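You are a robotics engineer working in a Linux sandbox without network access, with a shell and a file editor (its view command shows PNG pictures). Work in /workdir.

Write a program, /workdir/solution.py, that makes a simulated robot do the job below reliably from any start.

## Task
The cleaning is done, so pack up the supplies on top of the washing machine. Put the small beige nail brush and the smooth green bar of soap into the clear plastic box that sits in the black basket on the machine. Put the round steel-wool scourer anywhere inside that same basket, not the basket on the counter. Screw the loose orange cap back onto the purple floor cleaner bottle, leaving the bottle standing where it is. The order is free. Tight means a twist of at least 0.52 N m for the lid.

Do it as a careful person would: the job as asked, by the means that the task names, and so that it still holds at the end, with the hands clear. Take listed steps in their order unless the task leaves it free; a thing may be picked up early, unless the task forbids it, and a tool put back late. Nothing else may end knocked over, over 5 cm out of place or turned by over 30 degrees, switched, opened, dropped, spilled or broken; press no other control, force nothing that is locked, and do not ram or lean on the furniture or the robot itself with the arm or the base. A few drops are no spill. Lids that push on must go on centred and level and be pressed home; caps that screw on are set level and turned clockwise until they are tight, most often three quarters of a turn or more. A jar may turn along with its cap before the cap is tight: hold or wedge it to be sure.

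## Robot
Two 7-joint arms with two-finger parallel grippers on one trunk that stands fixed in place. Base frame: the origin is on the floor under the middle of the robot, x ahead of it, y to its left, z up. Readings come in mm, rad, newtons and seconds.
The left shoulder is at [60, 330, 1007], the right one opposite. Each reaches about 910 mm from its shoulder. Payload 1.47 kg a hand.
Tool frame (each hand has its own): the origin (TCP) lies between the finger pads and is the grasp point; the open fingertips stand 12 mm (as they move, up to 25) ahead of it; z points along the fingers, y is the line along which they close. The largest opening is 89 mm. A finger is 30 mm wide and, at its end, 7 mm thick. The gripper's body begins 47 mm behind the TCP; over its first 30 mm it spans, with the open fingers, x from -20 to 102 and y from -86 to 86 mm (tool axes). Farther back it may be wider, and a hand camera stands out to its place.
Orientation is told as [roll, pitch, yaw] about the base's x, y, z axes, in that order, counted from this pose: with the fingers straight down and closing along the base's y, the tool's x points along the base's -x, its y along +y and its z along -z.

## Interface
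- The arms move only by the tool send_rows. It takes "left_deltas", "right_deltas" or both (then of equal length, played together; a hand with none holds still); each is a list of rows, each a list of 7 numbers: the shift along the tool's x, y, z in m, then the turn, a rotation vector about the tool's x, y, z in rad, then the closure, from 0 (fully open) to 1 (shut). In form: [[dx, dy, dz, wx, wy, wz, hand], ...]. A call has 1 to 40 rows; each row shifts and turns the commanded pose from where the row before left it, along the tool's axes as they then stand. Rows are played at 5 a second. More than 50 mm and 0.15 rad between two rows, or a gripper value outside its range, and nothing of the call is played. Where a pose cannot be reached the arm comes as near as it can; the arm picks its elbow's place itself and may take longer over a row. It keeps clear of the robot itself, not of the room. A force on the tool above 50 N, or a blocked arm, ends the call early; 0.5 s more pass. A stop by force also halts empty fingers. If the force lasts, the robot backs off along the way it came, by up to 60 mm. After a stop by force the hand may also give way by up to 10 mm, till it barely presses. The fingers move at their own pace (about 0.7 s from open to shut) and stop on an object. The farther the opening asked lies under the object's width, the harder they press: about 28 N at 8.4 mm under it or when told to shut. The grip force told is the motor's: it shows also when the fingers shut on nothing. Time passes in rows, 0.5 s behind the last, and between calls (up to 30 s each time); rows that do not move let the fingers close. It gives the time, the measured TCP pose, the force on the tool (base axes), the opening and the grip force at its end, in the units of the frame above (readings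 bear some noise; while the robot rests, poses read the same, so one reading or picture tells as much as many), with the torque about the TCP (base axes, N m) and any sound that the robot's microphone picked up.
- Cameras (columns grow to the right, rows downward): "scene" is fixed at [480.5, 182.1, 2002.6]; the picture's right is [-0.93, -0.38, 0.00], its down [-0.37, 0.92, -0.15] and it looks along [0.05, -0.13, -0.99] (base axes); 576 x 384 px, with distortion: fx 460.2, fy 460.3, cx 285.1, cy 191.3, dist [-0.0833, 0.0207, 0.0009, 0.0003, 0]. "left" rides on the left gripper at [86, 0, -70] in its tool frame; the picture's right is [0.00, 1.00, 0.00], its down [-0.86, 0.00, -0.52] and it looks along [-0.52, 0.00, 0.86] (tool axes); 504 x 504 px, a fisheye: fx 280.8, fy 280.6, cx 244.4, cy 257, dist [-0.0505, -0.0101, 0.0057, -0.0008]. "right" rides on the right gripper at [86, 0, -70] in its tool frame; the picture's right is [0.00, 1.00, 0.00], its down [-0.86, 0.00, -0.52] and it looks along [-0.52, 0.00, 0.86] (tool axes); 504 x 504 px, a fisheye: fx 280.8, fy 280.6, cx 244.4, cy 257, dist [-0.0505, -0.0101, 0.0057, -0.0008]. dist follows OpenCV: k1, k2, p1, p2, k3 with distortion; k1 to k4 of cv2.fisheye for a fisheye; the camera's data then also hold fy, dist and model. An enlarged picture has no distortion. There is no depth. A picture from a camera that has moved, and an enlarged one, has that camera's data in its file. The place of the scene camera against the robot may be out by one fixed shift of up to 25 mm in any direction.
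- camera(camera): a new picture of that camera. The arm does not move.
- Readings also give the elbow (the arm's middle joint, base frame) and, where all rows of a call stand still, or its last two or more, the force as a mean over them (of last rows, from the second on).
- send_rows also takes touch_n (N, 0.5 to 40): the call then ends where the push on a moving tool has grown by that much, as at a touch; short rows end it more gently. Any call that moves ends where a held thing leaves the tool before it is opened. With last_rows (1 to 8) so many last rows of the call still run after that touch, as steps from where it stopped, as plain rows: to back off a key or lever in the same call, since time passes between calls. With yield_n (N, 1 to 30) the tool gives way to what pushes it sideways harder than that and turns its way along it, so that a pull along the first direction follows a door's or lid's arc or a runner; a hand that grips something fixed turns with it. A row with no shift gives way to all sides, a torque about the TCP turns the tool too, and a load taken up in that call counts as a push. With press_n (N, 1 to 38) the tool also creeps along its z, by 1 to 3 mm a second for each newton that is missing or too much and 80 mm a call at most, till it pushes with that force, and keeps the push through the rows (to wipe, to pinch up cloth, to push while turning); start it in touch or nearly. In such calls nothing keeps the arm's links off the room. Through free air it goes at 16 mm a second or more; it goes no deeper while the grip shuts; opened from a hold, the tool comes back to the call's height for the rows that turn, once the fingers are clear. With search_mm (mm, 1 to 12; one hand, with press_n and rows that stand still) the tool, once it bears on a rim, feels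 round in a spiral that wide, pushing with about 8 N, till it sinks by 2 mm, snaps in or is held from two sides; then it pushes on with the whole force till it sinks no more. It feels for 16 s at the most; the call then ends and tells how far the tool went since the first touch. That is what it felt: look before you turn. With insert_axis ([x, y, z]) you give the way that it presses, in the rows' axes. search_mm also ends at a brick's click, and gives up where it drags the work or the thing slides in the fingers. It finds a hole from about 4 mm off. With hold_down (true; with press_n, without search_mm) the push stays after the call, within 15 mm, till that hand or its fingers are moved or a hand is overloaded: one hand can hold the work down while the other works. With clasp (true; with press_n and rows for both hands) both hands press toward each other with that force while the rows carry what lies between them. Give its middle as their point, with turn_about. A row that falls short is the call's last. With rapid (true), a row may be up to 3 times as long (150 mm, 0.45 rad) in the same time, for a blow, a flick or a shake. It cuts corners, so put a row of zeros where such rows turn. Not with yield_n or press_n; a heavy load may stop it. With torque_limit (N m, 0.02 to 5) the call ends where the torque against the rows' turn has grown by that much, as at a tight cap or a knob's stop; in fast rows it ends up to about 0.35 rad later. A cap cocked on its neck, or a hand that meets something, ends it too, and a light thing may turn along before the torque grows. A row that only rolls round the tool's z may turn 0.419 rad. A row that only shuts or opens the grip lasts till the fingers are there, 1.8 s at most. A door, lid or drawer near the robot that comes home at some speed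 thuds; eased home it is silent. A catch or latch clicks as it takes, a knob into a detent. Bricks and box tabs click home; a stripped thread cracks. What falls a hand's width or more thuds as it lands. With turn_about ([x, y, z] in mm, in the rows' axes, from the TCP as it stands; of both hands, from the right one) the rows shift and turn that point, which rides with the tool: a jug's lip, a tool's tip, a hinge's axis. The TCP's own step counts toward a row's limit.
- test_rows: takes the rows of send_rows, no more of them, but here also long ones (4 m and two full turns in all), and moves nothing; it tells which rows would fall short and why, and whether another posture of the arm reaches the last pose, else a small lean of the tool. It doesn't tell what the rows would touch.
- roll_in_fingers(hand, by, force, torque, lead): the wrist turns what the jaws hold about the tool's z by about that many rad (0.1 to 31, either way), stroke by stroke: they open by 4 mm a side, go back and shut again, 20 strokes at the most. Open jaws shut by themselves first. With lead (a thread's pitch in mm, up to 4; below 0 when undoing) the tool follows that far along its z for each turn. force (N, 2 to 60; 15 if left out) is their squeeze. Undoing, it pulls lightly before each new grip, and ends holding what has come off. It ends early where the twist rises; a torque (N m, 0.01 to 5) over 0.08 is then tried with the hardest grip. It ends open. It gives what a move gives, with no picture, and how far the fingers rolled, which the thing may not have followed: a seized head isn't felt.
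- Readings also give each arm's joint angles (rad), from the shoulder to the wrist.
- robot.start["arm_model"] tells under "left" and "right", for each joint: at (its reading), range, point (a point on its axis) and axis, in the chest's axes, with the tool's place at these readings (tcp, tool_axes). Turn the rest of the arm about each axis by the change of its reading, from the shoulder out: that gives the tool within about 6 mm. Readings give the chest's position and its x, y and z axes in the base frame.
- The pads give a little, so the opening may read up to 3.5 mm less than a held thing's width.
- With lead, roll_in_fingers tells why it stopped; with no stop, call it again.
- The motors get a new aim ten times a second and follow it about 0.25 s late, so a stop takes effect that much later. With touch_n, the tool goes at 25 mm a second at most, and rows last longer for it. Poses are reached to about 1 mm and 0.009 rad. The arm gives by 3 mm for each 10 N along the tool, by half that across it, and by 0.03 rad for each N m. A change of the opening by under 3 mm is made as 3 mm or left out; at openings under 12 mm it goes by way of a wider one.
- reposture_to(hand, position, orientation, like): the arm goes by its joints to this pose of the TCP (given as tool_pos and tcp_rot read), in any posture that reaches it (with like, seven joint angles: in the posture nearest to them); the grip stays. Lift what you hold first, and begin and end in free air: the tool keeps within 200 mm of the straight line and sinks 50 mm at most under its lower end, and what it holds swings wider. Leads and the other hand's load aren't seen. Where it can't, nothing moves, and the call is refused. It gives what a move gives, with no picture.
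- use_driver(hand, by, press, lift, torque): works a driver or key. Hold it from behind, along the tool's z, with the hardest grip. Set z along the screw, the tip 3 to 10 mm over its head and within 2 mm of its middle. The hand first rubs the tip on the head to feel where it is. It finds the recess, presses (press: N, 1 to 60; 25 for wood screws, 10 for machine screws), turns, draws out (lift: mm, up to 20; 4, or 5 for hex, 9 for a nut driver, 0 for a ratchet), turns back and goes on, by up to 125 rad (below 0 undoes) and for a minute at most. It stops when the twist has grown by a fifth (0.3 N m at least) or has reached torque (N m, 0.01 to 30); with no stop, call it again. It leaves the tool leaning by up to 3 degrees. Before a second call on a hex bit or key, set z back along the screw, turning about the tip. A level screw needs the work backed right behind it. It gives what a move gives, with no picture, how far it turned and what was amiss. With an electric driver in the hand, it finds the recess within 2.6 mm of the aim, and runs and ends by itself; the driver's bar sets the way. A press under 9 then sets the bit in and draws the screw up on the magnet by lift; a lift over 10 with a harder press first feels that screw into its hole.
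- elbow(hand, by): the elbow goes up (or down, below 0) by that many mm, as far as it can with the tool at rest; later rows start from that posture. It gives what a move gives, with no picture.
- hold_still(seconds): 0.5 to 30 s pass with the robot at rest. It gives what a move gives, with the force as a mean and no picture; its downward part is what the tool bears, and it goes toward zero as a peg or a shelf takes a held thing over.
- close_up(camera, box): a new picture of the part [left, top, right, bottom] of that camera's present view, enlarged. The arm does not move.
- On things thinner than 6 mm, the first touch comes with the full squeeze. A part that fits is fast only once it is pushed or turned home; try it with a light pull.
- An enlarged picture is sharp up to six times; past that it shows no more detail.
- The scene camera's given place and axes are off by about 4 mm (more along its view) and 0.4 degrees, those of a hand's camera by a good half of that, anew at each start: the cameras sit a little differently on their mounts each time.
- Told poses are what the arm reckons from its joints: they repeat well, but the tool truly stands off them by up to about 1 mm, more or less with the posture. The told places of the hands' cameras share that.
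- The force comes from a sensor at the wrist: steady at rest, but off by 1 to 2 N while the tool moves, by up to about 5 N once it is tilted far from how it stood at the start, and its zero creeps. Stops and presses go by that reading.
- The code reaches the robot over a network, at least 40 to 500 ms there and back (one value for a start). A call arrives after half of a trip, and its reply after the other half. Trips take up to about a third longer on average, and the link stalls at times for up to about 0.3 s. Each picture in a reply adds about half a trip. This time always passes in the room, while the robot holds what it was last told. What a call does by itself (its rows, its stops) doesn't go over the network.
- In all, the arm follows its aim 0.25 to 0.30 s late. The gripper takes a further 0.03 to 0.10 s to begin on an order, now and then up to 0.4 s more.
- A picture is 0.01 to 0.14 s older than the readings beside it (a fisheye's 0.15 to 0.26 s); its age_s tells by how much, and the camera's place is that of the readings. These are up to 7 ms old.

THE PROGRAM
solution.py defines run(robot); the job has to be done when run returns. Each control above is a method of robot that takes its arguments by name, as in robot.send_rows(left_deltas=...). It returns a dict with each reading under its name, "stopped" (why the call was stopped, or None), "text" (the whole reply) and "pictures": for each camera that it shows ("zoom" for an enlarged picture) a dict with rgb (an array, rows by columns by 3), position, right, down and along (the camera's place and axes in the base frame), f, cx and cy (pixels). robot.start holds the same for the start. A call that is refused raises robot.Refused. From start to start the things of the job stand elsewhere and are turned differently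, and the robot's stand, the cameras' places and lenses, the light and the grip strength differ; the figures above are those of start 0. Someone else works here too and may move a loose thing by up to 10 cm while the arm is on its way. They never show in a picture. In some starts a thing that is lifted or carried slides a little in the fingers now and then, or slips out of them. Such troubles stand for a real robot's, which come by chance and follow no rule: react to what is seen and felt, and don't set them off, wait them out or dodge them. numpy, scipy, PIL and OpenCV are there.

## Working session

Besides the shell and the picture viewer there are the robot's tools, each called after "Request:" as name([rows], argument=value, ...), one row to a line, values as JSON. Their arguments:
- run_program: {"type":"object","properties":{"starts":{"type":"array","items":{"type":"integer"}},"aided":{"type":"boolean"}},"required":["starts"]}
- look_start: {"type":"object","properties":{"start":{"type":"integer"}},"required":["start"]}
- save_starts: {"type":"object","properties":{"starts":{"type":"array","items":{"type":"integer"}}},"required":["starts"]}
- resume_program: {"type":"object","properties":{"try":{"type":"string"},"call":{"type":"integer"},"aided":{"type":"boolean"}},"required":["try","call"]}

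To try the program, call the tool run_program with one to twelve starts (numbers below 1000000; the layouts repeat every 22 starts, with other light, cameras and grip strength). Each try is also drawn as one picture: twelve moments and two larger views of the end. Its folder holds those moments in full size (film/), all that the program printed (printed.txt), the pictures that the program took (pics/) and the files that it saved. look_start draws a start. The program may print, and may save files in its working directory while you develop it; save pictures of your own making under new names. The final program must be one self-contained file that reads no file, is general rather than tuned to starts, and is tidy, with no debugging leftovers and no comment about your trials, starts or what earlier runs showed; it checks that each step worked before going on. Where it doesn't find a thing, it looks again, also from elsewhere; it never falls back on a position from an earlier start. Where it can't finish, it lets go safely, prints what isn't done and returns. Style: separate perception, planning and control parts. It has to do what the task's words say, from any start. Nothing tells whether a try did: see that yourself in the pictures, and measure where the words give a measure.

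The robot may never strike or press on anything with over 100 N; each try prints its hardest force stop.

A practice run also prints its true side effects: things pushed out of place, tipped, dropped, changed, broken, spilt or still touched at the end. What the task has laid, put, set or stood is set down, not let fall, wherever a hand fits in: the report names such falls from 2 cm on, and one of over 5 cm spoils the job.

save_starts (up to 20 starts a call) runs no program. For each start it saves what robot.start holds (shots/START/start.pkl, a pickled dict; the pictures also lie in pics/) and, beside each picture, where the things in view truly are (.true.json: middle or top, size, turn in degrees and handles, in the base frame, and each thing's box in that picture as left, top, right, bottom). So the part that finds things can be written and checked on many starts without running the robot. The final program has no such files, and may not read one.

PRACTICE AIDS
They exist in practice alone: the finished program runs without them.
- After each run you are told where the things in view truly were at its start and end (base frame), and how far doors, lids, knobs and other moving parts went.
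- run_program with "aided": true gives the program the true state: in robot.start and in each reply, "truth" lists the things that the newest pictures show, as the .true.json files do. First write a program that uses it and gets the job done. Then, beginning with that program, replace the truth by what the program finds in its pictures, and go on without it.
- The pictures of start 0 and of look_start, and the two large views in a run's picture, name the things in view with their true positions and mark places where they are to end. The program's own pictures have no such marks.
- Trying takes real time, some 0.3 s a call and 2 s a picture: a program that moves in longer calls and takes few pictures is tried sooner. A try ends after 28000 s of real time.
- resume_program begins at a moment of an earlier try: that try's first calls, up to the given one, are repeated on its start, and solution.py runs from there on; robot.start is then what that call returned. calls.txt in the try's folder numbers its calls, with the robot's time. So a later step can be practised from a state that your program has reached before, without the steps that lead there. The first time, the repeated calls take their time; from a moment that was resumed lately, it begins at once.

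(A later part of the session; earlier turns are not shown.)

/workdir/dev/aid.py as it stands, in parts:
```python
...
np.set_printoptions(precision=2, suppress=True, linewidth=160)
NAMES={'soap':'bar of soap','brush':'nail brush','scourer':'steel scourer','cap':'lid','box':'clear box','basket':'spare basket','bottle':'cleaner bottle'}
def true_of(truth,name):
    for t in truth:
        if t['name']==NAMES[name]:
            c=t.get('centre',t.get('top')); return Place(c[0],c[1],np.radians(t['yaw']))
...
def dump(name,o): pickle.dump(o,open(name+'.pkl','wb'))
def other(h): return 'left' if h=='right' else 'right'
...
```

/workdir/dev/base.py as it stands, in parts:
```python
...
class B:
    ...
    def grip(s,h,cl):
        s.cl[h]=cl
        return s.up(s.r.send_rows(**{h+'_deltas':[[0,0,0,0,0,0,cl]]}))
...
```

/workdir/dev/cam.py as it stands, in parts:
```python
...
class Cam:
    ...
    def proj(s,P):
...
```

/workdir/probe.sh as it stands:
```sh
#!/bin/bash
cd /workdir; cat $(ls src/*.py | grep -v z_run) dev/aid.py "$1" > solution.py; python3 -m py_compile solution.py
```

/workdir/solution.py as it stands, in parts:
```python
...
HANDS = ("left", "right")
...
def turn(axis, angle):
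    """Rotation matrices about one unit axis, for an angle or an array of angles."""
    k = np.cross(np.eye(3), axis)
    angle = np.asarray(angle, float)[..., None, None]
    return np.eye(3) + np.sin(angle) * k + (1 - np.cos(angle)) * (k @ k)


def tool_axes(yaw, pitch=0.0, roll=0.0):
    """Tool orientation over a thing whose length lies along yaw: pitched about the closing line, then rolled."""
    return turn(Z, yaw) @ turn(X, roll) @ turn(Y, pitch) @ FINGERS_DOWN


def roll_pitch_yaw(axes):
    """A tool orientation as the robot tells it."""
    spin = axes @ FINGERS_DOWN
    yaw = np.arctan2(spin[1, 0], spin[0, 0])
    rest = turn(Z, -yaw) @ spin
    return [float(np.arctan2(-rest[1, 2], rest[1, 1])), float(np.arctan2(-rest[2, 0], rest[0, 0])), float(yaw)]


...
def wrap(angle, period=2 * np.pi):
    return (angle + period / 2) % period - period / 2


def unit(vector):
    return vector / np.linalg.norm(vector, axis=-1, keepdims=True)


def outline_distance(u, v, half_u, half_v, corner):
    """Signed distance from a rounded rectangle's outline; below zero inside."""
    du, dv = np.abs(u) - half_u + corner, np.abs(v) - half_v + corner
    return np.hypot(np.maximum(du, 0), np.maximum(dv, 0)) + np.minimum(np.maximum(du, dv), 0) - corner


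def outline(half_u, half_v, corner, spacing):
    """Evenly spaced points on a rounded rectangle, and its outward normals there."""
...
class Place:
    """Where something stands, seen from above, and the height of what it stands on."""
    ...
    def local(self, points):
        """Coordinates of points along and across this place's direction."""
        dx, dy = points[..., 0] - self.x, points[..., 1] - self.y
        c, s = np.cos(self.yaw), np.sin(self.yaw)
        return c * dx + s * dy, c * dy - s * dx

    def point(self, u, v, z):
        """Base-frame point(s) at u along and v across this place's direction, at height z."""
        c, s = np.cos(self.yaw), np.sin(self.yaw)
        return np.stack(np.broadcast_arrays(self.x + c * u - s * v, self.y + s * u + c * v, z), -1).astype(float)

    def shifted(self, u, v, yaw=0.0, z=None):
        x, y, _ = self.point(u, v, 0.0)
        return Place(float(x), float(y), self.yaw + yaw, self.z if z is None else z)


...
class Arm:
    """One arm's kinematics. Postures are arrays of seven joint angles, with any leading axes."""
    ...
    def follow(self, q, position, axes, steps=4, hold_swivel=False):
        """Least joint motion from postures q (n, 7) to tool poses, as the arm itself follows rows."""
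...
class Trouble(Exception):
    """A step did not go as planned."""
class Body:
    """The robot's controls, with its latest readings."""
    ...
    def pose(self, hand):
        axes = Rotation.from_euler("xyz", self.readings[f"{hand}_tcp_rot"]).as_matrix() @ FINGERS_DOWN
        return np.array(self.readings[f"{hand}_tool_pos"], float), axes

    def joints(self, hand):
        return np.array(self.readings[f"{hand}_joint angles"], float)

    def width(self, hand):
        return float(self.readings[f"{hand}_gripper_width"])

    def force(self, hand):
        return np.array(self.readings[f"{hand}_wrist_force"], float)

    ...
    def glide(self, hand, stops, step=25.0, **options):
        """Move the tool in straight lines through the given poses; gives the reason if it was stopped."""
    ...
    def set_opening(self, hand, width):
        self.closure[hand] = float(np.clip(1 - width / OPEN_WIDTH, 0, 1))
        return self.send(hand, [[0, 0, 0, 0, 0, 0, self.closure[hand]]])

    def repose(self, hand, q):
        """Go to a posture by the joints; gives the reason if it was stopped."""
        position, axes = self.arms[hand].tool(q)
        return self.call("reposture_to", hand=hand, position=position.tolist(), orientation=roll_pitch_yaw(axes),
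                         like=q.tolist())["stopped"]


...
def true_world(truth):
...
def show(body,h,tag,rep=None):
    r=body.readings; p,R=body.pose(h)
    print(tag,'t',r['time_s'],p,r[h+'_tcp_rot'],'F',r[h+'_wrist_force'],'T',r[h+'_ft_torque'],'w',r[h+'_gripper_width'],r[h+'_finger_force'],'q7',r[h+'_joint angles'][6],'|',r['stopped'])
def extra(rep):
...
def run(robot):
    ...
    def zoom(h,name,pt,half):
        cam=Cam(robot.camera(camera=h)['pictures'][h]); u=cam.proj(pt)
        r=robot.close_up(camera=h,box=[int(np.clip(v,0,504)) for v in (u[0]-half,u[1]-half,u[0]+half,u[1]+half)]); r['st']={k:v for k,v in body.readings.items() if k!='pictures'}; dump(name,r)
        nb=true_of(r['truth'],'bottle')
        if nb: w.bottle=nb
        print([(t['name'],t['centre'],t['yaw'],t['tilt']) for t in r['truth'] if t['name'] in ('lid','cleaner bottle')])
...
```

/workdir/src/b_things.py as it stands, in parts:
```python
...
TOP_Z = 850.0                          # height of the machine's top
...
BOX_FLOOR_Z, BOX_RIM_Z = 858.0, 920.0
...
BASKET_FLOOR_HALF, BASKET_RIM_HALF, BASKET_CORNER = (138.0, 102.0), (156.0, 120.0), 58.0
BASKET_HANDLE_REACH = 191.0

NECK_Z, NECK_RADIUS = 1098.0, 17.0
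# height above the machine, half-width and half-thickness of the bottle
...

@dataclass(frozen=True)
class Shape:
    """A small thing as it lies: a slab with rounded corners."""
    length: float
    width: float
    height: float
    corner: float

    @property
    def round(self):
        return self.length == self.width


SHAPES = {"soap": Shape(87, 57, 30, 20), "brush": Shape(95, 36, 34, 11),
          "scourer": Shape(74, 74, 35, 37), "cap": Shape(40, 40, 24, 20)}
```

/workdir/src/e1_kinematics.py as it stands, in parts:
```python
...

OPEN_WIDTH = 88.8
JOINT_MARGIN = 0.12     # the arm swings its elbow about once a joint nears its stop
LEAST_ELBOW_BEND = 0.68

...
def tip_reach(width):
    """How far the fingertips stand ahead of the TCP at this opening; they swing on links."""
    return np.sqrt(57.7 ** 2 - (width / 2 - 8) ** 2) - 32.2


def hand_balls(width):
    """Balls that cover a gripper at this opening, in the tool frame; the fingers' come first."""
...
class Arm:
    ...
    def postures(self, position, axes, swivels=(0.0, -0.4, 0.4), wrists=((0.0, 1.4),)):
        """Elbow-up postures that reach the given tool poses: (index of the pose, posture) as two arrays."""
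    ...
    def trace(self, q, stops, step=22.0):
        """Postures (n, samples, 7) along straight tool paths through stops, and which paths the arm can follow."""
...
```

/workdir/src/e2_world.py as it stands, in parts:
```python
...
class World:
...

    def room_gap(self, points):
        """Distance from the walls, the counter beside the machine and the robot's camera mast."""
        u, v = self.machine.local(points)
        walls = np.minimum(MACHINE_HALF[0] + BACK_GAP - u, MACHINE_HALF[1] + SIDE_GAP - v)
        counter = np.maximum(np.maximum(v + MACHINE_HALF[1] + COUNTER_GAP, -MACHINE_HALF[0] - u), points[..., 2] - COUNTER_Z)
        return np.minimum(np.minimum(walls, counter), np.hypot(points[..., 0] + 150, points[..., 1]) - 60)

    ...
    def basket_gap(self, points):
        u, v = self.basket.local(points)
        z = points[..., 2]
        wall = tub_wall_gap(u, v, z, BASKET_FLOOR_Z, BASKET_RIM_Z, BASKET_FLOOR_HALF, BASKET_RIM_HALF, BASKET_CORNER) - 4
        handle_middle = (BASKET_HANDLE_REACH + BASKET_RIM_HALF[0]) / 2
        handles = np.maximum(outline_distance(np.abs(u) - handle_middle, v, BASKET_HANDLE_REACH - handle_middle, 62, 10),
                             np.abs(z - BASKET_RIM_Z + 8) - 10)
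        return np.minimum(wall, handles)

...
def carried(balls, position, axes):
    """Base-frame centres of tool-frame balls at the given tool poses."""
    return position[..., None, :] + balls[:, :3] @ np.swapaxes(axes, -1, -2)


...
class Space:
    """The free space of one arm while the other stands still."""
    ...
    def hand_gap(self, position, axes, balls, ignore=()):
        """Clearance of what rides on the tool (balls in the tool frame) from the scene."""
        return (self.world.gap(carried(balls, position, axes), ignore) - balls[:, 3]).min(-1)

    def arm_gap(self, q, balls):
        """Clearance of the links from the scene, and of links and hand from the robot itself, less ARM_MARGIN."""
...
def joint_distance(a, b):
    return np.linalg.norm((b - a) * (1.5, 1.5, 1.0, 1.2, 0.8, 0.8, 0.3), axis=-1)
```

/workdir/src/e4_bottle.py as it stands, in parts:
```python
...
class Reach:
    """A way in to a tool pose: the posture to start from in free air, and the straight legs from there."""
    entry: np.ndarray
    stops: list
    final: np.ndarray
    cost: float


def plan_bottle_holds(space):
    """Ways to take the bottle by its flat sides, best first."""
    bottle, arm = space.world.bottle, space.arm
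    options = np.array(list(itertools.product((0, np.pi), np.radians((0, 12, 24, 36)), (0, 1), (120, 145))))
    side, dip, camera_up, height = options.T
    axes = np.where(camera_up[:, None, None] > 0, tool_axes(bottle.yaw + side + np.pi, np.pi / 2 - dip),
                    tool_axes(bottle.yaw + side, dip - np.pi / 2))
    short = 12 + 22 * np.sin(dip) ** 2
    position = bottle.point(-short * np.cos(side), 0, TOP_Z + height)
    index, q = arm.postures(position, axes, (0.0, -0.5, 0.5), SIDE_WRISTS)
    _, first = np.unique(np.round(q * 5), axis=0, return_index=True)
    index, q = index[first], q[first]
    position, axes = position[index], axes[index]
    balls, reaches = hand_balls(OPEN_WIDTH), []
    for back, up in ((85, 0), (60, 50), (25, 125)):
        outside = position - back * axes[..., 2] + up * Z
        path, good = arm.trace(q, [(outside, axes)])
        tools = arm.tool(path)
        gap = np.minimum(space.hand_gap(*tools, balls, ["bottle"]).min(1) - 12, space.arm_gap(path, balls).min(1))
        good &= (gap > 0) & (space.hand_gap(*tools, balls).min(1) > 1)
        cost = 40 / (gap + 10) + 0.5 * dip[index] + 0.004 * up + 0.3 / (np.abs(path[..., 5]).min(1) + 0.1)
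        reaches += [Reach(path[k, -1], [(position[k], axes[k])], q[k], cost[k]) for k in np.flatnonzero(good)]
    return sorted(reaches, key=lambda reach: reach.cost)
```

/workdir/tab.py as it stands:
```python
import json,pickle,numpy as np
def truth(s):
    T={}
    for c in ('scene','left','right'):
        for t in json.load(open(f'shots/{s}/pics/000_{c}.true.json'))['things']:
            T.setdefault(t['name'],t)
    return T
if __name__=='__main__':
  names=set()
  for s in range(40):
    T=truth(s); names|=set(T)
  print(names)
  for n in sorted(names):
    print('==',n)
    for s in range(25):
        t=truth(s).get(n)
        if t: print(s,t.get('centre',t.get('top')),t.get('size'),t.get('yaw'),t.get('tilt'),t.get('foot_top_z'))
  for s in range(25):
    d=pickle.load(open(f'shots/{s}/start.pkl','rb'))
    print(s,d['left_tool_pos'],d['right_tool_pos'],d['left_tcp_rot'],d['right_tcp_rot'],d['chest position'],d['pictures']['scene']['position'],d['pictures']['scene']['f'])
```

```bash
cd /workdir; cat > src/e3_carry.py <<'E'


# ======================================================================================
# Planning: taking things and setting them down
# ======================================================================================

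PITCHES = np.radians((0, 10, -10, 20, -20, 30, 40))
ROLLS = np.radians((0, 7, -7, 14, -14, 21, -21))
WRIST_BEHIND_TCP, WRIST_REACH = 247.0, 705.0


@dataclass
class Reach:
    """A way in to a tool pose: the posture to start from in free air, and the straight legs from there."""
    entry: np.ndarray
    stops: list
    final: np.ndarray
    cost: float


@dataclass
class Grip:
    """How a thing sits in the fingers: the middle of its underside and its axes, in the tool frame."""
    name: str
    foot: np.ndarray
    axes: np.ndarray

    @classmethod
    def planned(cls, name, pitch):
        """Across the thing's width, with the fingertips a little over what it lies on."""
        shape, tool = SHAPES[name], tool_axes(0.0, pitch)
        height = shape.tip_height + tip_reach(shape.width) * np.cos(pitch) + 12 * abs(np.sin(pitch))
        tcp = shape.grip_height * Z - tool[:, 2] * (height - shape.grip_height) / np.cos(pitch)
        return cls(name, -tool.T @ tcp, tool.T)

    def tool_poses(self, foot, axes):
        """Where the tool is when the thing's underside is at foot and its axes are as given."""
        tool = axes @ self.axes.T
        return foot - tool @ self.foot, tool

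    def load(self):
        """Balls that cover the thing's sides, in the tool frame."""
        shape, radius = SHAPES[self.name], 3.0
        rim, _ = outline(shape.length / 2 - radius, shape.width / 2 - radius, shape.corner - radius, 11.0)
        centres = np.vstack([np.column_stack([rim, np.full(len(rim), z)]) for z in (radius, shape.height - radius)])
        return np.column_stack([self.foot + centres @ self.axes.T, np.full(len(centres), radius)])

    def balls(self, extra_opening=0.0):
        """Balls that cover the gripper with its load."""
        return np.vstack([hand_balls(min(SHAPES[self.name].width + extra_opening, OPEN_WIDTH)), self.load()])


def crowding(gap):
    """The cost of passing an obstacle this closely."""
    return 6 / (np.maximum(gap, -2) + 3)


def reaches_from_above(space, position, axes, cost, balls, rise, height, least_gap, ignore=(), now=None, tries=24):
    """Ways down to the cheapest of the given tool poses: from height above them, and the last rise straight down."""
    arm = space.arm
    keep = np.linalg.norm(position + rise * Z - WRIST_BEHIND_TCP * axes[..., 2] - arm.shoulder, axis=1) < WRIST_REACH
    position, axes, cost = position[keep], axes[keep], cost[keep]
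    # bulky parts are kept farther from obstacles than the fingers and their load
    padded = balls + np.outer(balls[:, 3] > 7, (0, 0, 0, 4))
    gap = space.hand_gap(position, axes, padded, ("top", *ignore))
    order = np.argsort(cost + crowding(gap))
    order = order[gap[order] > least_gap]
    reaches = []
    for first in range(0, min(len(order), 12 * tries), tries):
        chosen = order[first:first + tries]
        index, q = arm.postures(position[chosen], axes[chosen])
        index = chosen[index]
        for retreat, lean in ((0, 0), (25, 0.1), (50, 0.2), (20, 0.3), (80, 0.1)):
            if not len(index):
                break
            homeward = unit((arm.shoulder - position[index]) * (1, 1, 0))
            stops = [(position[index] + rise * Z, axes[index]),
                     (position[index] + height * Z + retreat * homeward,
                      Rotation.from_rotvec(lean * np.cross(Z, homeward)).as_matrix() @ axes[index])]
            path, good = arm.trace(q, stops)
            hand, links = np.full((2, len(q)), -np.inf)
            tools = arm.tool(path[good])
            hand[good] = space.hand_gap(*tools, padded, ("top", *ignore)).min(1)
            good &= hand > least_gap
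            links[good] = space.arm_gap(path[good][:, ::-2], balls).min(1)
            good &= links > 0
            total = cost[index] + crowding(hand) + crowding(links + 8) + lean + 0.3 * np.abs(q[:, 2])
            total += 0.06 / (path[..., 3].min(1) - LEAST_ELBOW_BEND + 0.1)
            if now is not None:
                total += 0.5 * joint_distance(now, path[:, -1])
            reaches += [Reach(path[k, -1], [(stops[0][0][k], axes[index[k]]), (position[index[k]], axes[index[k]])], q[k], total[k])
                        for k in np.flatnonzero(good)]
            index, q = index[~good], q[~good]
        if len(reaches) >= 3:
            break
    return sorted(reaches, key=lambda reach: reach.cost)


def plan_picks(space, grip, now=None):
    """Ways to take a thing with this grip, best first."""
    place, shape = space.world.things[grip.name], SHAPES[grip.name]
    yaws = place.yaw + (np.arange(24) * np.pi / 12 if shape.round else np.array([0, np.pi]))
    position, axes = grip.tool_poses(place.point(0, 0, place.z), turn(Z, yaws))
    position = np.broadcast_to(position, (len(yaws), 3))
    in_basket = space.world.in_basket(place.xy)
    for opening in (shape.width + 30, shape.width + 16, shape.width + 8):
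        balls = hand_balls(min(opening, OPEN_WIDTH))
        reaches = reaches_from_above(space, position, axes, np.zeros(len(yaws)), balls, 60.0,
                                     175.0 if in_basket else 105.0, 1.0, [grip.name], now)
        if reaches:
            return reaches, min(opening, OPEN_WIDTH)
    return [], OPEN_WIDTH


def plan_placings(space, grip, spots, now=None):
    """Ways to set the held thing down on one of the spots (x, y, z, yaw, cost), best first."""
    shape = SHAPES[grip.name]
    flips, rolls = np.array(list(itertools.product((0, np.pi), ROLLS))).T
    spots, flips, rolls = np.repeat(spots, len(rolls), 0), np.tile(flips, len(spots)), np.tile(rolls, len(spots))
    foot = spots[:, :3] + np.outer(0.4 * shape.width * np.abs(np.sin(rolls)), Z)
    position, axes = grip.tool_poses(foot, turn(Z, spots[:, 3] + flips) @ turn(X, rolls))
    in_basket = space.world.in_basket(spots[0, :2])
    return reaches_from_above(space, position, axes, spots[:, 4] + 9 * rolls ** 2 + 1.2 * np.abs(rolls), grip.balls(RELEASE_PLAY),
                              66.0 if in_basket else 50.0, 172.0 if in_basket else 100.0, -1.0, [grip.name], now)


def footprint_gaps(world, name, spots, ignore=()):
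    """Clearance of a thing, were it lying on each of the spots."""
    load = Grip(name, np.zeros(3), np.eye(3)).load()
    return (world.gap(carried(load, spots[:, :3], turn(Z, spots[:, 3])), ("top", name, *ignore)) - load[:, 3]).min(-1)


def spot_grid(frame, us, vs, yaws, z):
    """Spots (x, y, z, yaw, cost) on a grid in a place's frame, and their coordinates in that frame."""
    u, v, yaw = np.array(list(itertools.product(us, vs, yaws))).T
    return np.column_stack([frame.point(u, v, z), frame.yaw + yaw, np.zeros(len(u))]), u, v, yaw


def best_spots(spots, gap, least_gap, count):
    order = np.argsort(spots[:, 4] + crowding(gap))
    return spots[order[gap[order] > least_gap][:count]]


def box_spots(world, name, leave_room):
    """Spots on the box's floor; the first thing to go in keeps to one end."""
    spots, u, _, yaw = spot_grid(world.box, np.arange(-52, 53, 4), (-4, 0, 4), np.radians(np.arange(0, 180, 15)), BOX_FLOOR_Z)
    gap = footprint_gaps(world, name, spots)
    if leave_room:
        shape = SHAPES[name]
        extent = shape.corner + np.abs([np.cos(yaw), np.sin(yaw)]).T @ (shape.length / 2 - shape.corner, shape.width / 2 - shape.corner)
        spots[:, 4] = 0.06 * np.maximum(14 + extent - np.abs(u), 0)
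        gap[np.abs(u) < extent] = -np.inf
    return best_spots(spots, gap, 0.5, 90)


def relay_spots(world, name, shoulders):
    """Free spots on the machine's lid, those that are nearest to both shoulders first."""
    spots, *_ = spot_grid(world.machine, np.arange(-85, 120, 25), np.arange(-190, 200, 25), np.radians(np.arange(0, 180, 30)), TOP_Z)
    spots[:, 4] = np.max([np.linalg.norm(spots[:, :2] - shoulder[:2], axis=1) for shoulder in shoulders], 0) / 120
    gap = footprint_gaps(world, name, spots)
    gap[world.in_basket(spots[:, :2])] = -np.inf
    return best_spots(spots, gap / 12, 2.5, 60)
E
python3 - <<'E'
import re
p='/workdir/src/b_things.py'; s=open(p).read()
s=s.replace('''    corner: float

''','''    corner: float
    grip_height: float     # where the pads are to press on it
    tip_height: float      # how far over its underside the fingertips stay

''')
s=s.replace('''SHAPES = {"soap": Shape(87, 57, 30, 20), "brush": Shape(95, 36, 34, 11),
          "scourer": Shape(74, 74, 35, 37), "cap": Shape(40, 40, 24, 20)}''','''SHAPES = {"soap": Shape(87, 57, 30, 20, 15, 6), "brush": Shape(95, 36, 34, 11, 22, 11),
          "scourer": Shape(74, 74, 35, 37, 17, 7), "cap": Shape(40, 40, 24, 20, 14, 6)}''')
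open(p,'w').write(s)
p='/workdir/src/e4_bottle.py'; s=open(p).read()
s=s[:s.index('@dataclass')]+s[s.index('def plan_bottle_holds'):]
open(p,'w').write(s)
p='/workdir/src/e2_world.py'; s=open(p).read()
s=s.replace('''    def room_gap(self''','''    def in_basket(self, points):
        return outline_distance(*self.basket.local(points), *BASKET_RIM_HALF, BASKET_CORNER) < 0

    def room_gap(self''')
s=s.replace('''BASKET_RIM_HALF, BASKET_CORNER) - 4
''','''BASKET_RIM_HALF, BASKET_CORNER) - 4
        wall -= CLOTH_BULGE * ((v > 0) & (np.abs(u) < CLOTH_HALF_LENGTH))
''')
open(p,'w').write(s)
p='/workdir/src/b_things.py'; s=open(p).read()
s=s.replace('''BASKET_HANDLE_REACH = 191.0
''','''BASKET_HANDLE_REACH = 191.0
CLOTH_HALF_LENGTH, CLOTH_BULGE = 120.0, 8.0
''')
open(p,'w').write(s)
p='/workdir/src/e1_kinematics.py'; s=open(p).read()
s=s.replace('''OPEN_WIDTH = 88.8
''','''OPEN_WIDTH = 88.8
RELEASE_PLAY = 6.0      # how much wider than a thing the fingers open to let it go
''')
open(p,'w').write(s)
E
cat > dev/t9.py <<'E'
import sys,json; sys.path.insert(0,'/workdir'); 
from solution import *
import tab, time
def shot(s): return pickle.load(open(f'/workdir/shots/{s}/start.pkl','rb'))
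far=np.array([[0,0,3000,1.]])
def thing_of(grip,r):
    p,R=r.stops[-1]; f=p+R@grip.foot; A=R@grip.axes
    return Place(f[0],f[1],np.arctan2(A[1,0],A[0,0]),BOX_FLOOR_Z), np.degrees(np.arcsin(A[2,1]))
for s in map(int,sys.argv[1:]) if len(sys.argv)>1 else range(22):
    st=shot(s); T=list(tab.truth(s).values()); w=true_world(T); w.things.pop('cap')
    class R: start=st
    body=Body(R); h='right' if s==21 else 'left'
    sp=Space(w,body.arms[h],far); t=time.time(); print(s,end=' ')
    for name,lr in (('soap',True),('brush',False)):
        spots=box_spots(w,name,lr); best=None
        for pitch in PITCHES:
            g=Grip.planned(name,pitch); rs=plan_placings(sp,g,spots)
            pk=plan_picks(sp,g)[0]
            if rs:
                c=rs[0].cost+0.6*abs(pitch)
                if best is None or c<best[0]: best=(c,pitch,g,rs[0],pk)
        if best is None: print(name,'NONE',end=' | '); continue
        c,pitch,g,r,pk=best; pl,roll=thing_of(g,r); u,v=w.box.local(pl.xy)
        gap=sp.hand_gap(*r.stops[-1],g.balls(6),['top',name])
        print(name,'c%.2f pitch %d roll %d u %d v %d th %d gap %.1f J4 %.2f pick %s'%(c,round(np.degrees(pitch)),round(roll),round(u),round(v),round(np.degrees(wrap(pl.yaw-w.box.yaw,np.pi))),gap,r.final[3],bool(pk)),end=' | ')
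        w.things[name]=pl
    print('%.1fs'%(time.time()-t))
E
echo > /tmp/e.py; ./probe.sh /tmp/e.py; python3 dev/t9.py
```

```text
0 soap c1.38 pitch 0 roll -7 u 40 v 0 th -90 gap 6.6 J4 1.45 pick True | brush c1.05 pitch 10 roll 0 u -36 v 0 th -45 gap 6.9 J4 1.40 pick False | 1.7s
1 soap c1.68 pitch 20 roll 7 u 40 v 0 th -90 gap 4.7 J4 1.51 pick True | brush c1.11 pitch 10 roll 0 u -36 v 0 th -45 gap 6.9 J4 1.13 pick False | 1.6s
2 soap c2.24 pitch 20 roll 14 u 44 v 0 th -90 gap 6.2 J4 1.07 pick True | brush c1.05 pitch 10 roll 0 u -36 v 0 th 45 gap 7.2 J4 1.28 pick False | 1.4s
3 soap c1.69 pitch 20 roll -7 u -40 v 0 th 90 gap 4.7 J4 1.49 pick True | brush c1.19 pitch 10 roll 0 u 36 v 0 th 45 gap 5.8 J4 1.14 pick False | 1.7s
4 soap c1.52 pitch 0 roll -7 u 40 v 0 th -90 gap 6.6 J4 1.06 pick True | brush c1.09 pitch 10 roll 0 u -36 v 0 th -45 gap 6.9 J4 1.19 pick False | 1.8s
5 soap c2.16 pitch 10 roll 14 u -40 v 0 th -90 gap 6.8 J4 1.06 pick False | brush c1.25 pitch 10 roll 0 u 36 v 4 th 45 gap 5.3 J4 1.10 pick False | 0.7s
6 soap c2.42 pitch 30 roll -14 u -48 v 0 th -75 gap 5.2 J4 1.13 pick True | brush c1.02 pitch 10 roll 0 u 32 v 0 th -45 gap 8.2 J4 1.19 pick False | 1.4s
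7 soap c1.41 pitch 0 roll -7 u 40 v 0 th -90 gap 6.6 J4 1.32 pick True | brush c1.10 pitch 10 roll 0 u -36 v 0 th -45 gap 6.9 J4 1.18 pick False | 1.8s
8 soap c1.62 pitch 10 roll 7 u -40 v 0 th -90 gap 6.5 J4 1.06 pick False | brush c1.33 pitch 20 roll 0 u 36 v -4 th -45 gap 5.1 J4 1.20 pick False | 1.1s
9 soap c2.46 pitch 30 roll -7 u -44 v 0 th -75 gap 3.0 J4 1.06 pick True | brush c1.52 pitch 20 roll 0 u 28 v 4 th -45 gap 5.1 J4 1.07 pick False | 1.1s
10 soap c1.36 pitch 0 roll -7 u 40 v 0 th -90 gap 6.6 J4 1.46 pick True | brush c1.03 pitch 10 roll 0 u -36 v 0 th 45 gap 5.8 J4 1.63 pick False | 1.5s
11 soap c2.26 pitch 30 roll -7 u -40 v 0 th -75 gap 4.6 J4 1.16 pick True | brush c1.83 pitch 30 roll 0 u 32 v 0 th -90 gap 2.4 J4 1.25 pick False | 0.6s
12 soap c1.98 pitch 10 roll -14 u 44 v 0 th -90 gap 6.4 J4 1.12 pick True | brush c1.06 pitch 10 roll 0 u -36 v 0 th -45 gap 7.5 J4 1.36 pick False | 1.2s
13 soap c1.57 pitch 10 roll -7 u 40 v 0 th -90 gap 6.5 J4 1.35 pick True | brush c1.16 pitch 10 roll 0 u -36 v 0 th 45 gap 5.8 J4 1.23 pick False | 1.8s
14 soap c1.30 pitch 0 roll -7 u 40 v 0 th -90 gap 6.6 J4 1.64 pick True | brush c0.94 pitch 0 roll 0 u -36 v 0 th 45 gap 5.8 J4 1.57 pick False | 1.7s
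15 soap c1.45 pitch 10 roll 7 u -40 v 0 th -90 gap 6.5 J4 1.49 pick True | brush c1.04 pitch 0 roll 0 u 36 v 0 th -45 gap 6.9 J4 1.09 pick False | 1.3s
16 soap c1.87 pitch 20 roll -7 u -40 v 0 th 90 gap 4.7 J4 1.05 pick True | brush c1.51 pitch 20 roll 0 u 36 v 4 th 45 gap 4.2 J4 1.09 pick False | 1.4s
17 soap c2.55 pitch 20 roll 14 u 44 v 0 th 75 gap 5.9 J4 1.05 pick True | brush c1.02 pitch 10 roll 0 u -32 v 0 th 45 gap 8.2 J4 1.20 pick False | 1.5s
18 soap c2.60 pitch 20 roll -7 u 44 v 0 th -60 gap 3.4 J4 1.08 pick True | brush c1.39 pitch 10 roll 0 u -40 v 4 th -45 gap 4.2 J4 1.07 pick False | 0.9s
19 soap c3.48 pitch 10 roll -21 u 32 v 0 th -90 gap 7.0 J4 1.05 pick True | brush c1.76 pitch 10 roll 0 u -40 v -4 th -45 gap 1.9 J4 1.08 pick False | 0.8s
20 soap c2.24 pitch 20 roll 14 u 44 v 0 th -90 gap 6.2 J4 1.03 pick True | brush c1.42 pitch 20 roll 0 u -32 v 4 th 45 gap 4.2 J4 1.32 pick False | 1.1s
21 soap c1.41 pitch 0 roll -7 u 40 v 0 th -90 gap 6.6 J4 1.32 pick True | brush c1.09 pitch 10 roll 0 u -36 v 0 th -45 gap 6.9 J4 1.21 pick True | 2.3s
```

```bash
cd /workdir
cat > dev/p3.py <<'E'
def show(body,h,tag):
    r=body.readings; p,R=body.pose(h)
    print(tag,'t',r['time_s'],p,'F',r[h+'_wrist_force'],'w',r[h+'_gripper_width'],r[h+'_finger_force'],'|',(r['stopped'] or '')[:70])
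class P:
    def __init__(s,robot):
        s.robot=robot; s.body=Body(robot); s.w=true_world(robot.start['truth']); s.n=0
    def space(s,h): return Space(s.w,s.body.arms[h],s.body.balls(other(h)))
    def snap(s,h,tag,pts=()):
        r=s.robot.camera(camera=h); cam=Cam(r['pictures'][h]); st={k:v for k,v in s.body.readings.items() if k not in('pictures','truth')}
        out=dict(wide=r['pictures'][h],truth=r['truth'],st=st,hand=h,zooms={},machine=s.w.machine.__dict__)
        for name,pt,rad in pts:
            u=cam.proj(pt); half=cam.f[0]*np.arctan(rad/np.linalg.norm(pt-cam.o)); half=min(half,u[0],u[1],cam.rgb.shape[1]-u[0],cam.rgb.shape[0]-u[1])
            if half>20: out['zooms'][name]=s.robot.close_up(camera=h,box=[int(v) for v in (u[0]-half,u[1]-half,u[0]+half,u[1]+half)])['pictures']['zoom']
        dump('s%02d_%s'%(s.n,tag),out); s.n+=1
        for n in NAMES:
            p=true_of(r['truth'],n)
            if p is None: continue
            if n in s.w.things: s.w.things[n]=Place(p.x,p.y,p.yaw,BOX_FLOOR_Z if s.w.in_basket(p.xy) else TOP_Z)
            elif n in('box','bottle'): setattr(s.w,n,p)
            elif n=='basket': s.w.basket=p.shifted(0,0,np.pi if p.local(s.w.box.xy)[1]>0 else 0)
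        return r['truth']
    def travel(s,h,reaches,balls,over=False):
        sp=s.space(h)
        for r in reaches[:6]:
            route=sp.route(s.body.joints(h),r.entry,balls,over_machine=over)
            if route:
                for q in route:
                    st=s.body.repose(h,q)
                    if st: raise Trouble(st)
                return r
        raise Trouble('no route %d'%len(reaches))
    def rest(s,h):
        arm=s.body.arms[h]; sp=s.space(h); a=-arm.side*np.radians([45,30,15,0])
        p=arm.shoulder*(1,1,0)+np.column_stack([270*np.cos(a),270*np.sin(a),0*a+1290]); i,q=arm.postures(p,tool_axes(a+np.pi),swivels=(0,))
        b=hand_balls(89); ok=(sp.hand_gap(*arm.tool(q),b)>70)&(sp.arm_gap(q,b)>30)
        s.travel(h,[Reach(x,[],x,0) for x in q[ok]],b)
    def pick(s,h,g):
        b=s.body; sh=SHAPES[g.name]
        for k in range(3):
            rs,op=plan_picks(s.space(h),g,b.joints(h)); r=s.travel(h,rs,hand_balls(89)); t=s.w.things[g.name]
            s.snap(h,'entry_'+g.name,[(g.name,t.point(0,0,t.z+15),75)])
            if np.linalg.norm(s.w.things[g.name].xy-t.xy)<2: break
            print('MOVED',g.name)
        b.set_opening(h,op); b.glide(h,r.stops[:1]); s.snap(h,'rise_'+g.name,[(g.name,t.point(0,0,t.z+15),sh.length*.75)])
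        b.glide(h,r.stops[1:],step=5,touch_n=6); show(b,h,'down')
        b.set_opening(h,sh.width-12); show(b,h,'grip '+g.name)
        b.glide(h,[r.stops[0],b.arms[h].tool(r.entry)]); show(b,h,'up'); s.w.things.pop(g.name)
        p,R=b.pose(h); T=s.snap(h,'held_'+g.name,[(g.name,p+R@(g.foot+g.axes[:,2]*15),sh.length*.75)])
        print('  exp',p+R@(g.foot+g.axes[:,2]*sh.height/2),[(t['centre'],t['tilt']) for t in T if t['name']==NAMES[g.name]])
    def place(s,h,g,spots):
        b=s.body; sh=SHAPES[g.name]
        rs=plan_placings(s.space(h),g,spots,b.joints(h)); r=s.travel(h,rs,g.balls(),True)
        inb=s.w.in_basket(spots[0,:2]); z=[('box',s.w.box.point(0,0,920),125)] if inb else []
        s.snap(h,'over_'+g.name,z); b.glide(h,r.stops[:1],step=12); show(b,h,'rise'); s.snap(h,'low_'+g.name,z)
        p,R=r.stops[1]; b.glide(h,[(p-8*Z,R)],step=3,touch_n=3); show(b,h,'touch'); print('  over plan',b.pose(h)[0]-p)
        b.set_opening(h,sh.width+RELEASE_PLAY); show(b,h,'open'); b.glide(h,r.stops[:1],step=8); b.glide(h,[b.arms[h].tool(r.entry)]); show(b,h,'out')
        f=p+R@g.foot; A=R@g.axes; s.w.things[g.name]=Place(f[0],f[1],np.arctan2(A[1,0],A[0,0]),spots[0,2]); b.set_opening(h,89)
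        T=s.snap(h,'after_'+g.name,z or [(g.name,f+15*Z,75)]); print('  plan',f,'%.0f'%np.degrees(s.w.things[g.name].yaw),[(t['name'],t.get('centre',t.get('top')),t['yaw'],t.get('tilt')) for t in T if t['name'] in(NAMES[g.name],'clear box')])
    def best(s,h,name,spots):
        sp=Space(s.w,s.body.arms[h],np.array([[0,0,3000,1.]])); best=None
        for pitch in PITCHES:
            g=Grip.planned(name,pitch); pk=plan_picks(sp,g)[0]
            rs=pk and plan_placings(sp,g,spots)
            if rs:
                c=pk[0].cost+rs[0].cost+.6*abs(pitch)
                if best is None or c<best[0]: best=(c,g,pitch)
        if best: print(name,h,'pitch %.0f cost %.2f'%(np.degrees(best[2]),best[0]))
        return best and best[1]
def run(robot):
    s=P(robot); w=s.w; b=s.body
    h='right' if w.box.y<-200 else 'left'; o=other(h)
    s.snap('scene','scene',[('top',w.machine.point(0,0,900),400)])
    s.rest(o)
    for name in ('soap','brush','scourer'):
        def spots():
            if name!='scourer': return box_spots(w,name,name=='soap')
            sp,u,v,_=spot_grid(w.box,np.arange(-30,31,5),(0,),np.radians(np.arange(0,180,15)),890.); sp[:,4]=.03*abs(np.linalg.norm(sp[:,:2]-w.things['soap'].xy,axis=1)-15); return sp
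        g=s.best(h,name,spots())
        if g is None:
            s.rest(h); rs=relay_spots(w,name,[a.shoulder for a in b.arms.values()]); g=s.best(o,name,rs); s.pick(o,g); s.place(o,g,rs); s.rest(o)
            g=s.best(h,name,spots())
        s.pick(h,g)
        if name=='scourer':
            sp=spots(); keep=dict(w.things); w.things={k:v for k,v in keep.items() if k=='cap'}; s.place(h,g,sp)
        else: s.place(h,g,spots())
    s.rest(h); s.snap('scene','end',[('top',w.machine.point(0,0,900),400)])
E
cat > probe.sh <<'E'
#!/bin/bash
cd /workdir; cat $(ls src/*.py | grep -v z_run) dev/aid.py dev/cam.py "$1" > solution.py; python3 -m py_compile solution.py
E
./probe.sh dev/p3.py
```

```text
(no output)
```

Request:
run_program(starts=[0,19], aided=true)

```text
start 0: the program crashed; ended at 1 s after 2 calls; force stops 0; side effects: none; picture: runs/009_start0/film.png
truly, at the start (base frame, mm): nail brush middle [690.0, -160.0, 867.0], turned 90.0 degrees; clear box top [668.0, 173.0, 858.0], turned 167.0 degrees; bar of soap middle [439.0, -161.0, 868.0], turned 92.0 degrees; steel scourer middle [397.0, -1.0, 867.0], turned 67.0 degrees; spare basket middle [676.0, 195.0, 923.0], turned 167.0 degrees; cleaner bottle middle [400.0, 200.0, 974.0], turned -89.0 degrees; washer start button middle [407.0, -87.0, 850.0], slid to -0.0 (shut 0.0, open 2.0); washer power button middle [388.0, -52.0, 850.0], slid to -0.0 (shut 0.0, open 2.0); lid middle [400.0, 110.0, 862.0], turned 0.0 degrees
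truly, at the end (base frame, mm): nail brush middle [690.0, -160.0, 867.0], turned 90.0 degrees; clear box top [668.0, 173.0, 858.0], turned 167.0 degrees; bar of soap middle [439.0, -161.0, 868.0], turned 92.0 degrees; steel scourer middle [397.0, -1.0, 867.0], turned 67.0 degrees; spare basket middle [676.0, 195.0, 923.0], turned 167.0 degrees; cleaner bottle middle [400.0, 200.0, 974.0], turned -89.0 degrees; washer start button middle [407.0, -87.0, 850.0], slid to -0.0 (shut 0.0, open 2.0); washer power button middle [388.0, -52.0, 850.0], slid to -0.0 (shut 0.0, open 2.0); lid middle [400.0, 110.0, 862.0], turned 0.0 degrees
truly, parts that move: washer start button slides from 0 (shut) to 2 (open) mm: -0 at the start, -0 to -0 on the way, -0 at the end; washer power button slides from 0 (shut) to 2 (open) mm: -0 at the start, -0 to -0 on the way, -0 at the end
Traceback (most recent call last):
  File "solution.py", line 874, in run
    s.rest(o)
    ~~~~~~^^^
  File "solution.py", line 837, in rest
    s.travel(h,[Reach(x,[],x,0) for x in q[ok]],b)
    ~~~~~~~~^^^^^^^^^^^^^^^^^^^^^^^^^^^^^^^^^^^^^^
  File "solution.py", line 832, in travel
    raise Trouble('no route %d'%len(reaches))
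<run_path>.Trouble: no route 0

start 19: the program crashed; ended at 1 s after 2 calls; force stops 0; side effects: none; picture: runs/009_start19/film.png
truly, at the start (base frame, mm): nail brush middle [740.0, -210.0, 867.0], turned 90.0 degrees; clear box top [773.0, 97.0, 858.0], turned -10.0 degrees; bar of soap middle [489.0, -212.0, 867.0], turned 92.0 degrees; steel scourer middle [456.0, -50.0, 867.0], turned -140.0 degrees; spare basket middle [767.0, 74.0, 923.0], turned -10.0 degrees; cleaner bottle middle [444.0, 190.0, 975.0], turned 0.0 degrees; washer power button middle [438.0, -102.0, 850.0], slid to -0.0 (shut 0.0, open 2.0); lid middle [450.0, 60.0, 862.0], turned 0.0 degrees; washer start button middle [457.0, -137.0, 850.0], slid to -0.0 (shut 0.0, open 2.0)
truly, at the end (base frame, mm): nail brush middle [740.0, -210.0, 867.0], turned 90.0 degrees; clear box top [773.0, 97.0, 858.0], turned -10.0 degrees; bar of soap middle [489.0, -212.0, 867.0], turned 92.0 degrees; steel scourer middle [456.0, -50.0, 867.0], turned -140.0 degrees; spare basket middle [767.0, 74.0, 923.0], turned -10.0 degrees; cleaner bottle middle [444.0, 190.0, 975.0], turned 0.0 degrees; washer power button middle [438.0, -102.0, 850.0], slid to -0.0 (shut 0.0, open 2.0); lid middle [450.0, 60.0, 862.0], turned 0.0 degrees; washer start button middle [457.0, -137.0, 850.0], slid to -0.0 (shut 0.0, open 2.0)
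truly, parts that move: washer power button slides from 0 (shut) to 2 (open) mm: -0 at the start, -0 to -0 on the way, -0 at the end; washer start button slides from 0 (shut) to 2 (open) mm: -0 at the start, -0 to -0 on the way, -0 at the end
Traceback (most recent call last):
  File "solution.py", line 874, in run
    s.rest(o)
    ~~~~~~^^^
  File "solution.py", line 837, in rest
    s.travel(h,[Reach(x,[],x,0) for x in q[ok]],b)
    ~~~~~~~~^^^^^^^^^^^^^^^^^^^^^^^^^^^^^^^^^^^^^^
  File "solution.py", line 832, in travel
    raise Trouble('no route %d'%len(reaches))
<run_path>.Trouble: no route 0
```

```bash
cd /workdir; cat > /tmp/t.py <<'E'
import sys; sys.path.insert(0,'/workdir')
from solution import *
import tab
st=shot(0); st['truth']=list(tab.truth(0).values())
class R: start=st
s=P(R)
for h in HANDS:
  arm=s.body.arms[h]; sp=s.space(h); a=-arm.side*np.radians([45,30,15,0])
  for rad in (270,330):
    p=arm.shoulder*(1,1,0)+np.column_stack([rad*np.cos(a),rad*np.sin(a),0*a+1290])
    for yaw in (0,np.pi):
        i,q=arm.postures(p,tool_axes(a+yaw),swivels=(0,)); b=hand_balls(89)
        print(h,rad,yaw,i,q[:1]); 
        if len(i): print(sp.hand_gap(*arm.tool(q),b),sp.arm_gap(q,b))
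  print('now',s.body.joints(h),sp.arm_gap(s.body.joints(h)[None],b))
E
python3 /tmp/t.py
```

```text
left 270 0 [] []
left 270 3.141592653589793 [0 1 2 3] [[-0.79 -0.39  0.    1.44  0.    2.1  -0.  ]]
[-67.68 -10.09  49.35 119.5 ] [-37.89  -4.65  27.92  27.92]
left 330 0 [] []
left 330 3.141592653589793 [0 1 2 3] [[-0.79 -0.21  0.    1.28  0.    2.07 -0.  ]]
[-110.11  -40.09   33.82  119.5 ] [-80.32 -34.65  19.7   27.93]
now [ 0.96 -0.34 -0.33  1.41 -0.12  2.05 -2.56] [27.97]
right 270 0 [] []
right 270 3.141592653589793 [0 1 2 3] [[-0.79 -0.39  0.    1.44  0.    2.1  -0.  ]]
[147.51 147.51 147.51 147.51] [27.99 27.99 27.99 27.99]
right 330 0 [] []
right 330 3.141592653589793 [0 1 2 3] [[-0.79 -0.21  0.    1.28  0.    2.07 -0.  ]]
[147.51 147.51 147.51 147.51] [28. 28. 28. 28.]
now [ 0.94 -0.2  -0.29  1.41 -0.06  1.93 -2.51] [27.91]
```

```bash
cd /workdir; sed -i 's/(sp.arm_gap(q,b)>30)/(sp.arm_gap(q,b)>15)/' dev/p3.py; ./probe.sh dev/p3.py
cat > dev/fake.py <<'E'
"""Kinematic stand-in for the robot: moves joints only; things follow the grip."""
import sys,copy,pickle,numpy as np; sys.path.insert(0,'/workdir')
import solution as S, tab
from scipy.spatial.transform import Rotation
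NAMES={'soap':'bar of soap','brush':'nail brush','scourer':'steel scourer','cap':'lid','bottle':'cleaner bottle'}
class Fake:
    class Refused(Exception): pass
    def __init__(s,n):
        s.start=pickle.load(open(f'/workdir/shots/{n}/start.pkl','rb')); s.T=tab.truth(n); s.start['truth']=list(s.T.values())
        s.arms={h:S.Arm(s.start,h) for h in S.HANDS}; s.q={h:np.array(s.start[h+'_joint angles']) for h in S.HANDS}; s.w=dict.fromkeys(S.HANDS,88.8); s.held={}; s.t=0; s.log=[]
        s.off={h:np.array(s.start[h+'_tool_pos'])-s.arms[h].tool(s.q[h])[0] for h in S.HANDS}
    def reply(s,**k):
        s.t+=1; r=dict(stopped=None,text='',time_s=s.t,pictures={},truth=copy.deepcopy(list(s.T.values())))
        for h in S.HANDS:
            p,R=s.arms[h].tool(s.q[h]); r.update({h+'_tool_pos':list(p),h+'_tcp_rot':S.roll_pitch_yaw(R),h+'_joint angles':list(s.q[h]),h+'_gripper_width':s.w[h],h+'_wrist_force':[0,0,0],h+'_ft_torque':[0,0,0],h+'_finger_force':25*(h in s.held)})
        r.update(k); return r
    def moved(s,h):
        if h in s.held:
            n,c,A=s.held[h]; p,R=s.arms[h].tool(s.q[h]); s.T[NAMES[n]]['centre']=list(p+R@c); B=R@A; s.T[NAMES[n]]['yaw']=np.degrees(np.arctan2(B[1,0],B[0,0]))
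    def reposture_to(s,hand,position,orientation,like):
        s.log.append((hand,'repose',np.round(position),np.round(np.array(like)-s.q[hand],1))); s.q[hand]=np.array(like); s.moved(hand); return s.reply()
    def send_rows(s,left_deltas=None,right_deltas=None,**o):
        h,rows=('left',left_deltas) if left_deltas else ('right',right_deltas); a=s.arms[h]; p,R=a.tool(s.q[h]); stop=None
        for r in rows:
            assert np.linalg.norm(r[:3])<=.05 and np.linalg.norm(r[3:6])<=.15
            p=p+R@np.array(r[:3])*1000; R=R@Rotation.from_rotvec(r[3:6]).as_matrix(); q,ok=a.follow(s.q[h][None],p[None],R[None],6); s.q[h]=q[0]; s.moved(h)
            if not ok[0]: print('FAKE: unreachable row')
            w=88.8*(1-r[6]); s.w[h]=w
            for n in NAMES:
                t=s.T[NAMES[n]]; W=t['size'][1]; c=np.array(t['centre'])
                if w<W and np.linalg.norm(c-p)<(60 if n=='bottle' else 35):
                    s.w[h]=W-1
                    if h not in s.held and n!='bottle': s.held[h]=(n,R.T@(c-p),R.T@S.turn(S.Z,np.radians(t['yaw'])))
            if h in s.held and w>s.T[NAMES[s.held[h][0]]]['size'][1]: del s.held[h]
        return s.reply()
    def camera(s,camera): return s.reply(pictures={camera:s.start['pictures'][camera]})
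    def close_up(s,camera,box): return s.reply(pictures={'zoom':s.start['pictures'][camera]})
    def hold_still(s,seconds): return s.reply()
if __name__=='__main__':
    import time; S.dump=lambda *a:None
    for n in map(int,sys.argv[1:]):
        print('=====',n); f=Fake(n); t=time.time(); S.run(f); print('cpu %.0f calls %d'%(time.time()-t,f.t))
E
python3 dev/fake.py 0 19 2>&1 | cut -c1-200
```

```text
===== 0
soap left pitch 0 cost 1.72
down t 11 [ 439.   -161.    877.74] F [0, 0, 0] w 87.0 0 | 
grip soap t 12 [ 439.   -161.    877.74] F [0, 0, 0] w 56.0 25 | 
up t 13 [ 439.   -161.    982.74] F [0, 0, 0] w 56.0 25 | 
  exp [ 439. -161.  970.] [([np.float64(438.9999997249375), np.float64(-160.99999964362385), np.float64(972.9999998031278)], 5)]
rise t 20 [632.32 181.24 954.31] F [0, 0, 0] w 56.0 25 | 
touch t 23 [632.32 181.24 880.31] F [0, 0, 0] w 56.0 25 | 
  over plan [ 0. -0. -8.]
open t 24 [632.32 181.24 880.31] F [0, 0, 0] w 62.99999999999999 0 | 
out t 26 [ 632.32  181.24 1060.31] F [0, 0, 0] w 62.99999999999999 0 | 
  plan [629.03 182.   860.78] -103 [('clear box', [668.0, 173.0, 858.0], 167.0, None), ('bar of soap', [np.float64(631.162622529113), np.float64(181.5045787025131), np.float64(870.6444517591821)], np.
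brush right pitch 0 cost 5.90
down t 39 [ 690.   -160.    885.63] F [0, 0, 0] w 66.0 0 | 
grip brush t 40 [ 690.   -160.    885.63] F [0, 0, 0] w 35.0 25 | 
up t 41 [ 690.   -160.    990.63] F [0, 0, 0] w 35.0 25 | 
  exp [ 690. -160.  972.] [([np.float64(689.9999968446523), np.float64(-160.00000081665442), np.float64(971.9999986262649)], 0)]
rise t 46 [540.   -18.   935.63] F [0, 0, 0] w 35.0 25 | 
touch t 48 [540.   -18.   877.63] F [0, 0, 0] w 35.0 25 | 
  over plan [-0.  0. -8.]
open t 49 [540.   -18.   877.63] F [0, 0, 0] w 42.0 0 | 
out t 51 [540.   -18.   985.63] F [0, 0, 0] w 42.0 0 | 
  plan [540. -18. 850.] 150 [('nail brush', [np.float64(539.9999999999994), np.float64(-17.999999999999243), np.float64(859.0000000000009)], np.float64(150.00000000000003), 0), ('clear box', [668.0, 1
brush left pitch 10 cost 1.60
down t 65 [537.66 -16.65 887.34] F [0, 0, 0] w 66.0 0 | 
grip brush t 66 [537.66 -16.65 887.34] F [0, 0, 0] w 35.0 25 | 
up t 67 [537.66 -16.65 992.34] F [0, 0, 0] w 35.0 25 | 
  exp [540. -18. 972.] [([np.float64(539.9999999326275), np.float64(-17.99999995002723), np.float64(963.9999999499247)], 0)]
rise t 74 [705.13 162.02 961.34] F [0, 0, 0] w 35.0 25 | 
touch t 77 [705.13 162.02 887.34] F [0, 0, 0] w 35.0 25 | 
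  over plan [ 0.  0. -8.]
open t 78 [705.13 162.02 887.34] F [0, 0, 0] w 42.0 0 | 
out t 80 [ 680.94  168.32 1067.34] F [0, 0, 0] w 42.0 0 | 
  plan [706.97 164.   858.  ] -133 [('nail brush', [np.float64(706.9748025914103), np.float64(164.0019578262458), np.float64(859.0000000000007)], np.float64(-133.00000000000003), 0), ('clear box', [66
scourer left pitch 0 cost 1.86
down t 92 [397.    -1.   874.68] F [0, 0, 0] w 88.8 0 | 
grip scourer t 93 [397.    -1.   874.68] F [0, 0, 0] w 73.0 25 | 
up t 94 [397.    -1.   979.68] F [0, 0, 0] w 73.0 25 | 
  exp [397.   -1.  972.5] [([np.float64(396.9999999681637), np.float64(-0.9999999687300696), np.float64(971.9999999638635)], 0)]
rise t 101 [643.64 178.62 980.68] F [0, 0, 0] w 73.0 25 | 
touch t 104 [643.64 178.62 906.68] F [0, 0, 0] w 73.0 25 | 
  over plan [ 0. -0. -8.]
open t 105 [643.64 178.62 906.68] F [0, 0, 0] w 80.0 0 | 
out t 107 [ 643.64  178.62 1086.68] F [0, 0, 0] w 80.0 0 | 
  plan [643.64 178.62 890.  ] 122 [('clear box', [668.0, 173.0, 858.0], 167.0, None), ('steel scourer', [np.float64(643.6407483803694), np.float64(178.62377635859676), np.float64(898.9999999999989)], 
cpu 8 calls 113
===== 19
soap left pitch 10 cost 3.87
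down t 11 [ 488.91 -209.45  879.49] F [0, 0, 0] w 87.0 0 | 
grip soap t 12 [ 488.91 -209.45  879.49] F [0, 0, 0] w 56.0 25 | 
up t 13 [ 488.91 -209.45  984.49] F [0, 0, 0] w 56.0 25 | 
  exp [ 489. -212.  970.] [([np.float64(488.99999871372745), np.float64(-211.99999851622), np.float64(971.9999992660538)], 5)]
rise t 20 [794.55  95.79 959.7 ] F [0, 0, 0] w 56.0 25 | 
touch t 23 [794.55  95.79 885.7 ] F [0, 0, 0] w 56.0 25 | 
  over plan [ 0. -0. -8.]
open t 24 [794.55  95.79 885.7 ] F [0, 0, 0] w 62.99999999999999 0 | 
out t 26 [ 770.73  103.39 1065.7 ] F [0, 0, 0] w 62.99999999999999 0 | 
  plan [804.51  91.44 866.17] 80 [('clear box', [773.0, 97.0, 858.0], -10.0, None), ('bar of soap', [np.float64(798.5141479989553), np.float64(92.50116731799514), np.float64(874.0416565000857)], np.fl
Traceback (most recent call last):
  File "/workdir/dev/fake.py", line 42, in <module>
    print('=====',n); f=Fake(n); t=time.time(); S.run(f); print('cpu %.0f calls %d'%(time.time()-t,f.t))
                                                ~~~~~^^^
  File "/workdir/solution.py", line 881, in run
    s.rest(h); rs=relay_spots(w,name,[a.shoulder for a in b.arms.values()]); g=s.best(o,name,rs); s.pick(o,g); s.place(o,g,rs); s.rest(o)
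    ~~~~~~^^^
  File "/workdir/solution.py", line 837, in rest
    s.travel(h,[Reach(x,[],x,0) for x in q[ok]],b)
    ~~~~~~~~^^^^^^^^^^^^^^^^^^^^^^^^^^^^^^^^^^^^^^
  File "/workdir/solution.py", line 832, in travel
    raise Trouble('no route %d'%len(reaches))
solution.Trouble: no route 0
```

```bash
cd /workdir; sed -i 's/np.radians(\[45,30,15,0\])/np.radians([45,30,15,0,-10])/; s/b)>70)/b)>55)/' dev/p3.py; ./probe.sh dev/p3.py; python3 dev/fake.py 19 21 5 2>&1 | grep -E "pitch|====|cpu|Error|Trouble|FAKE" | cut -c1-200
```

```text
===== 19
soap left pitch 10 cost 3.87
    print('=====',n); f=Fake(n); t=time.time(); S.run(f); print('cpu %.0f calls %d'%(time.time()-t,f.t))
    raise Trouble('no route %d'%len(reaches))
solution.Trouble: no route 0
```

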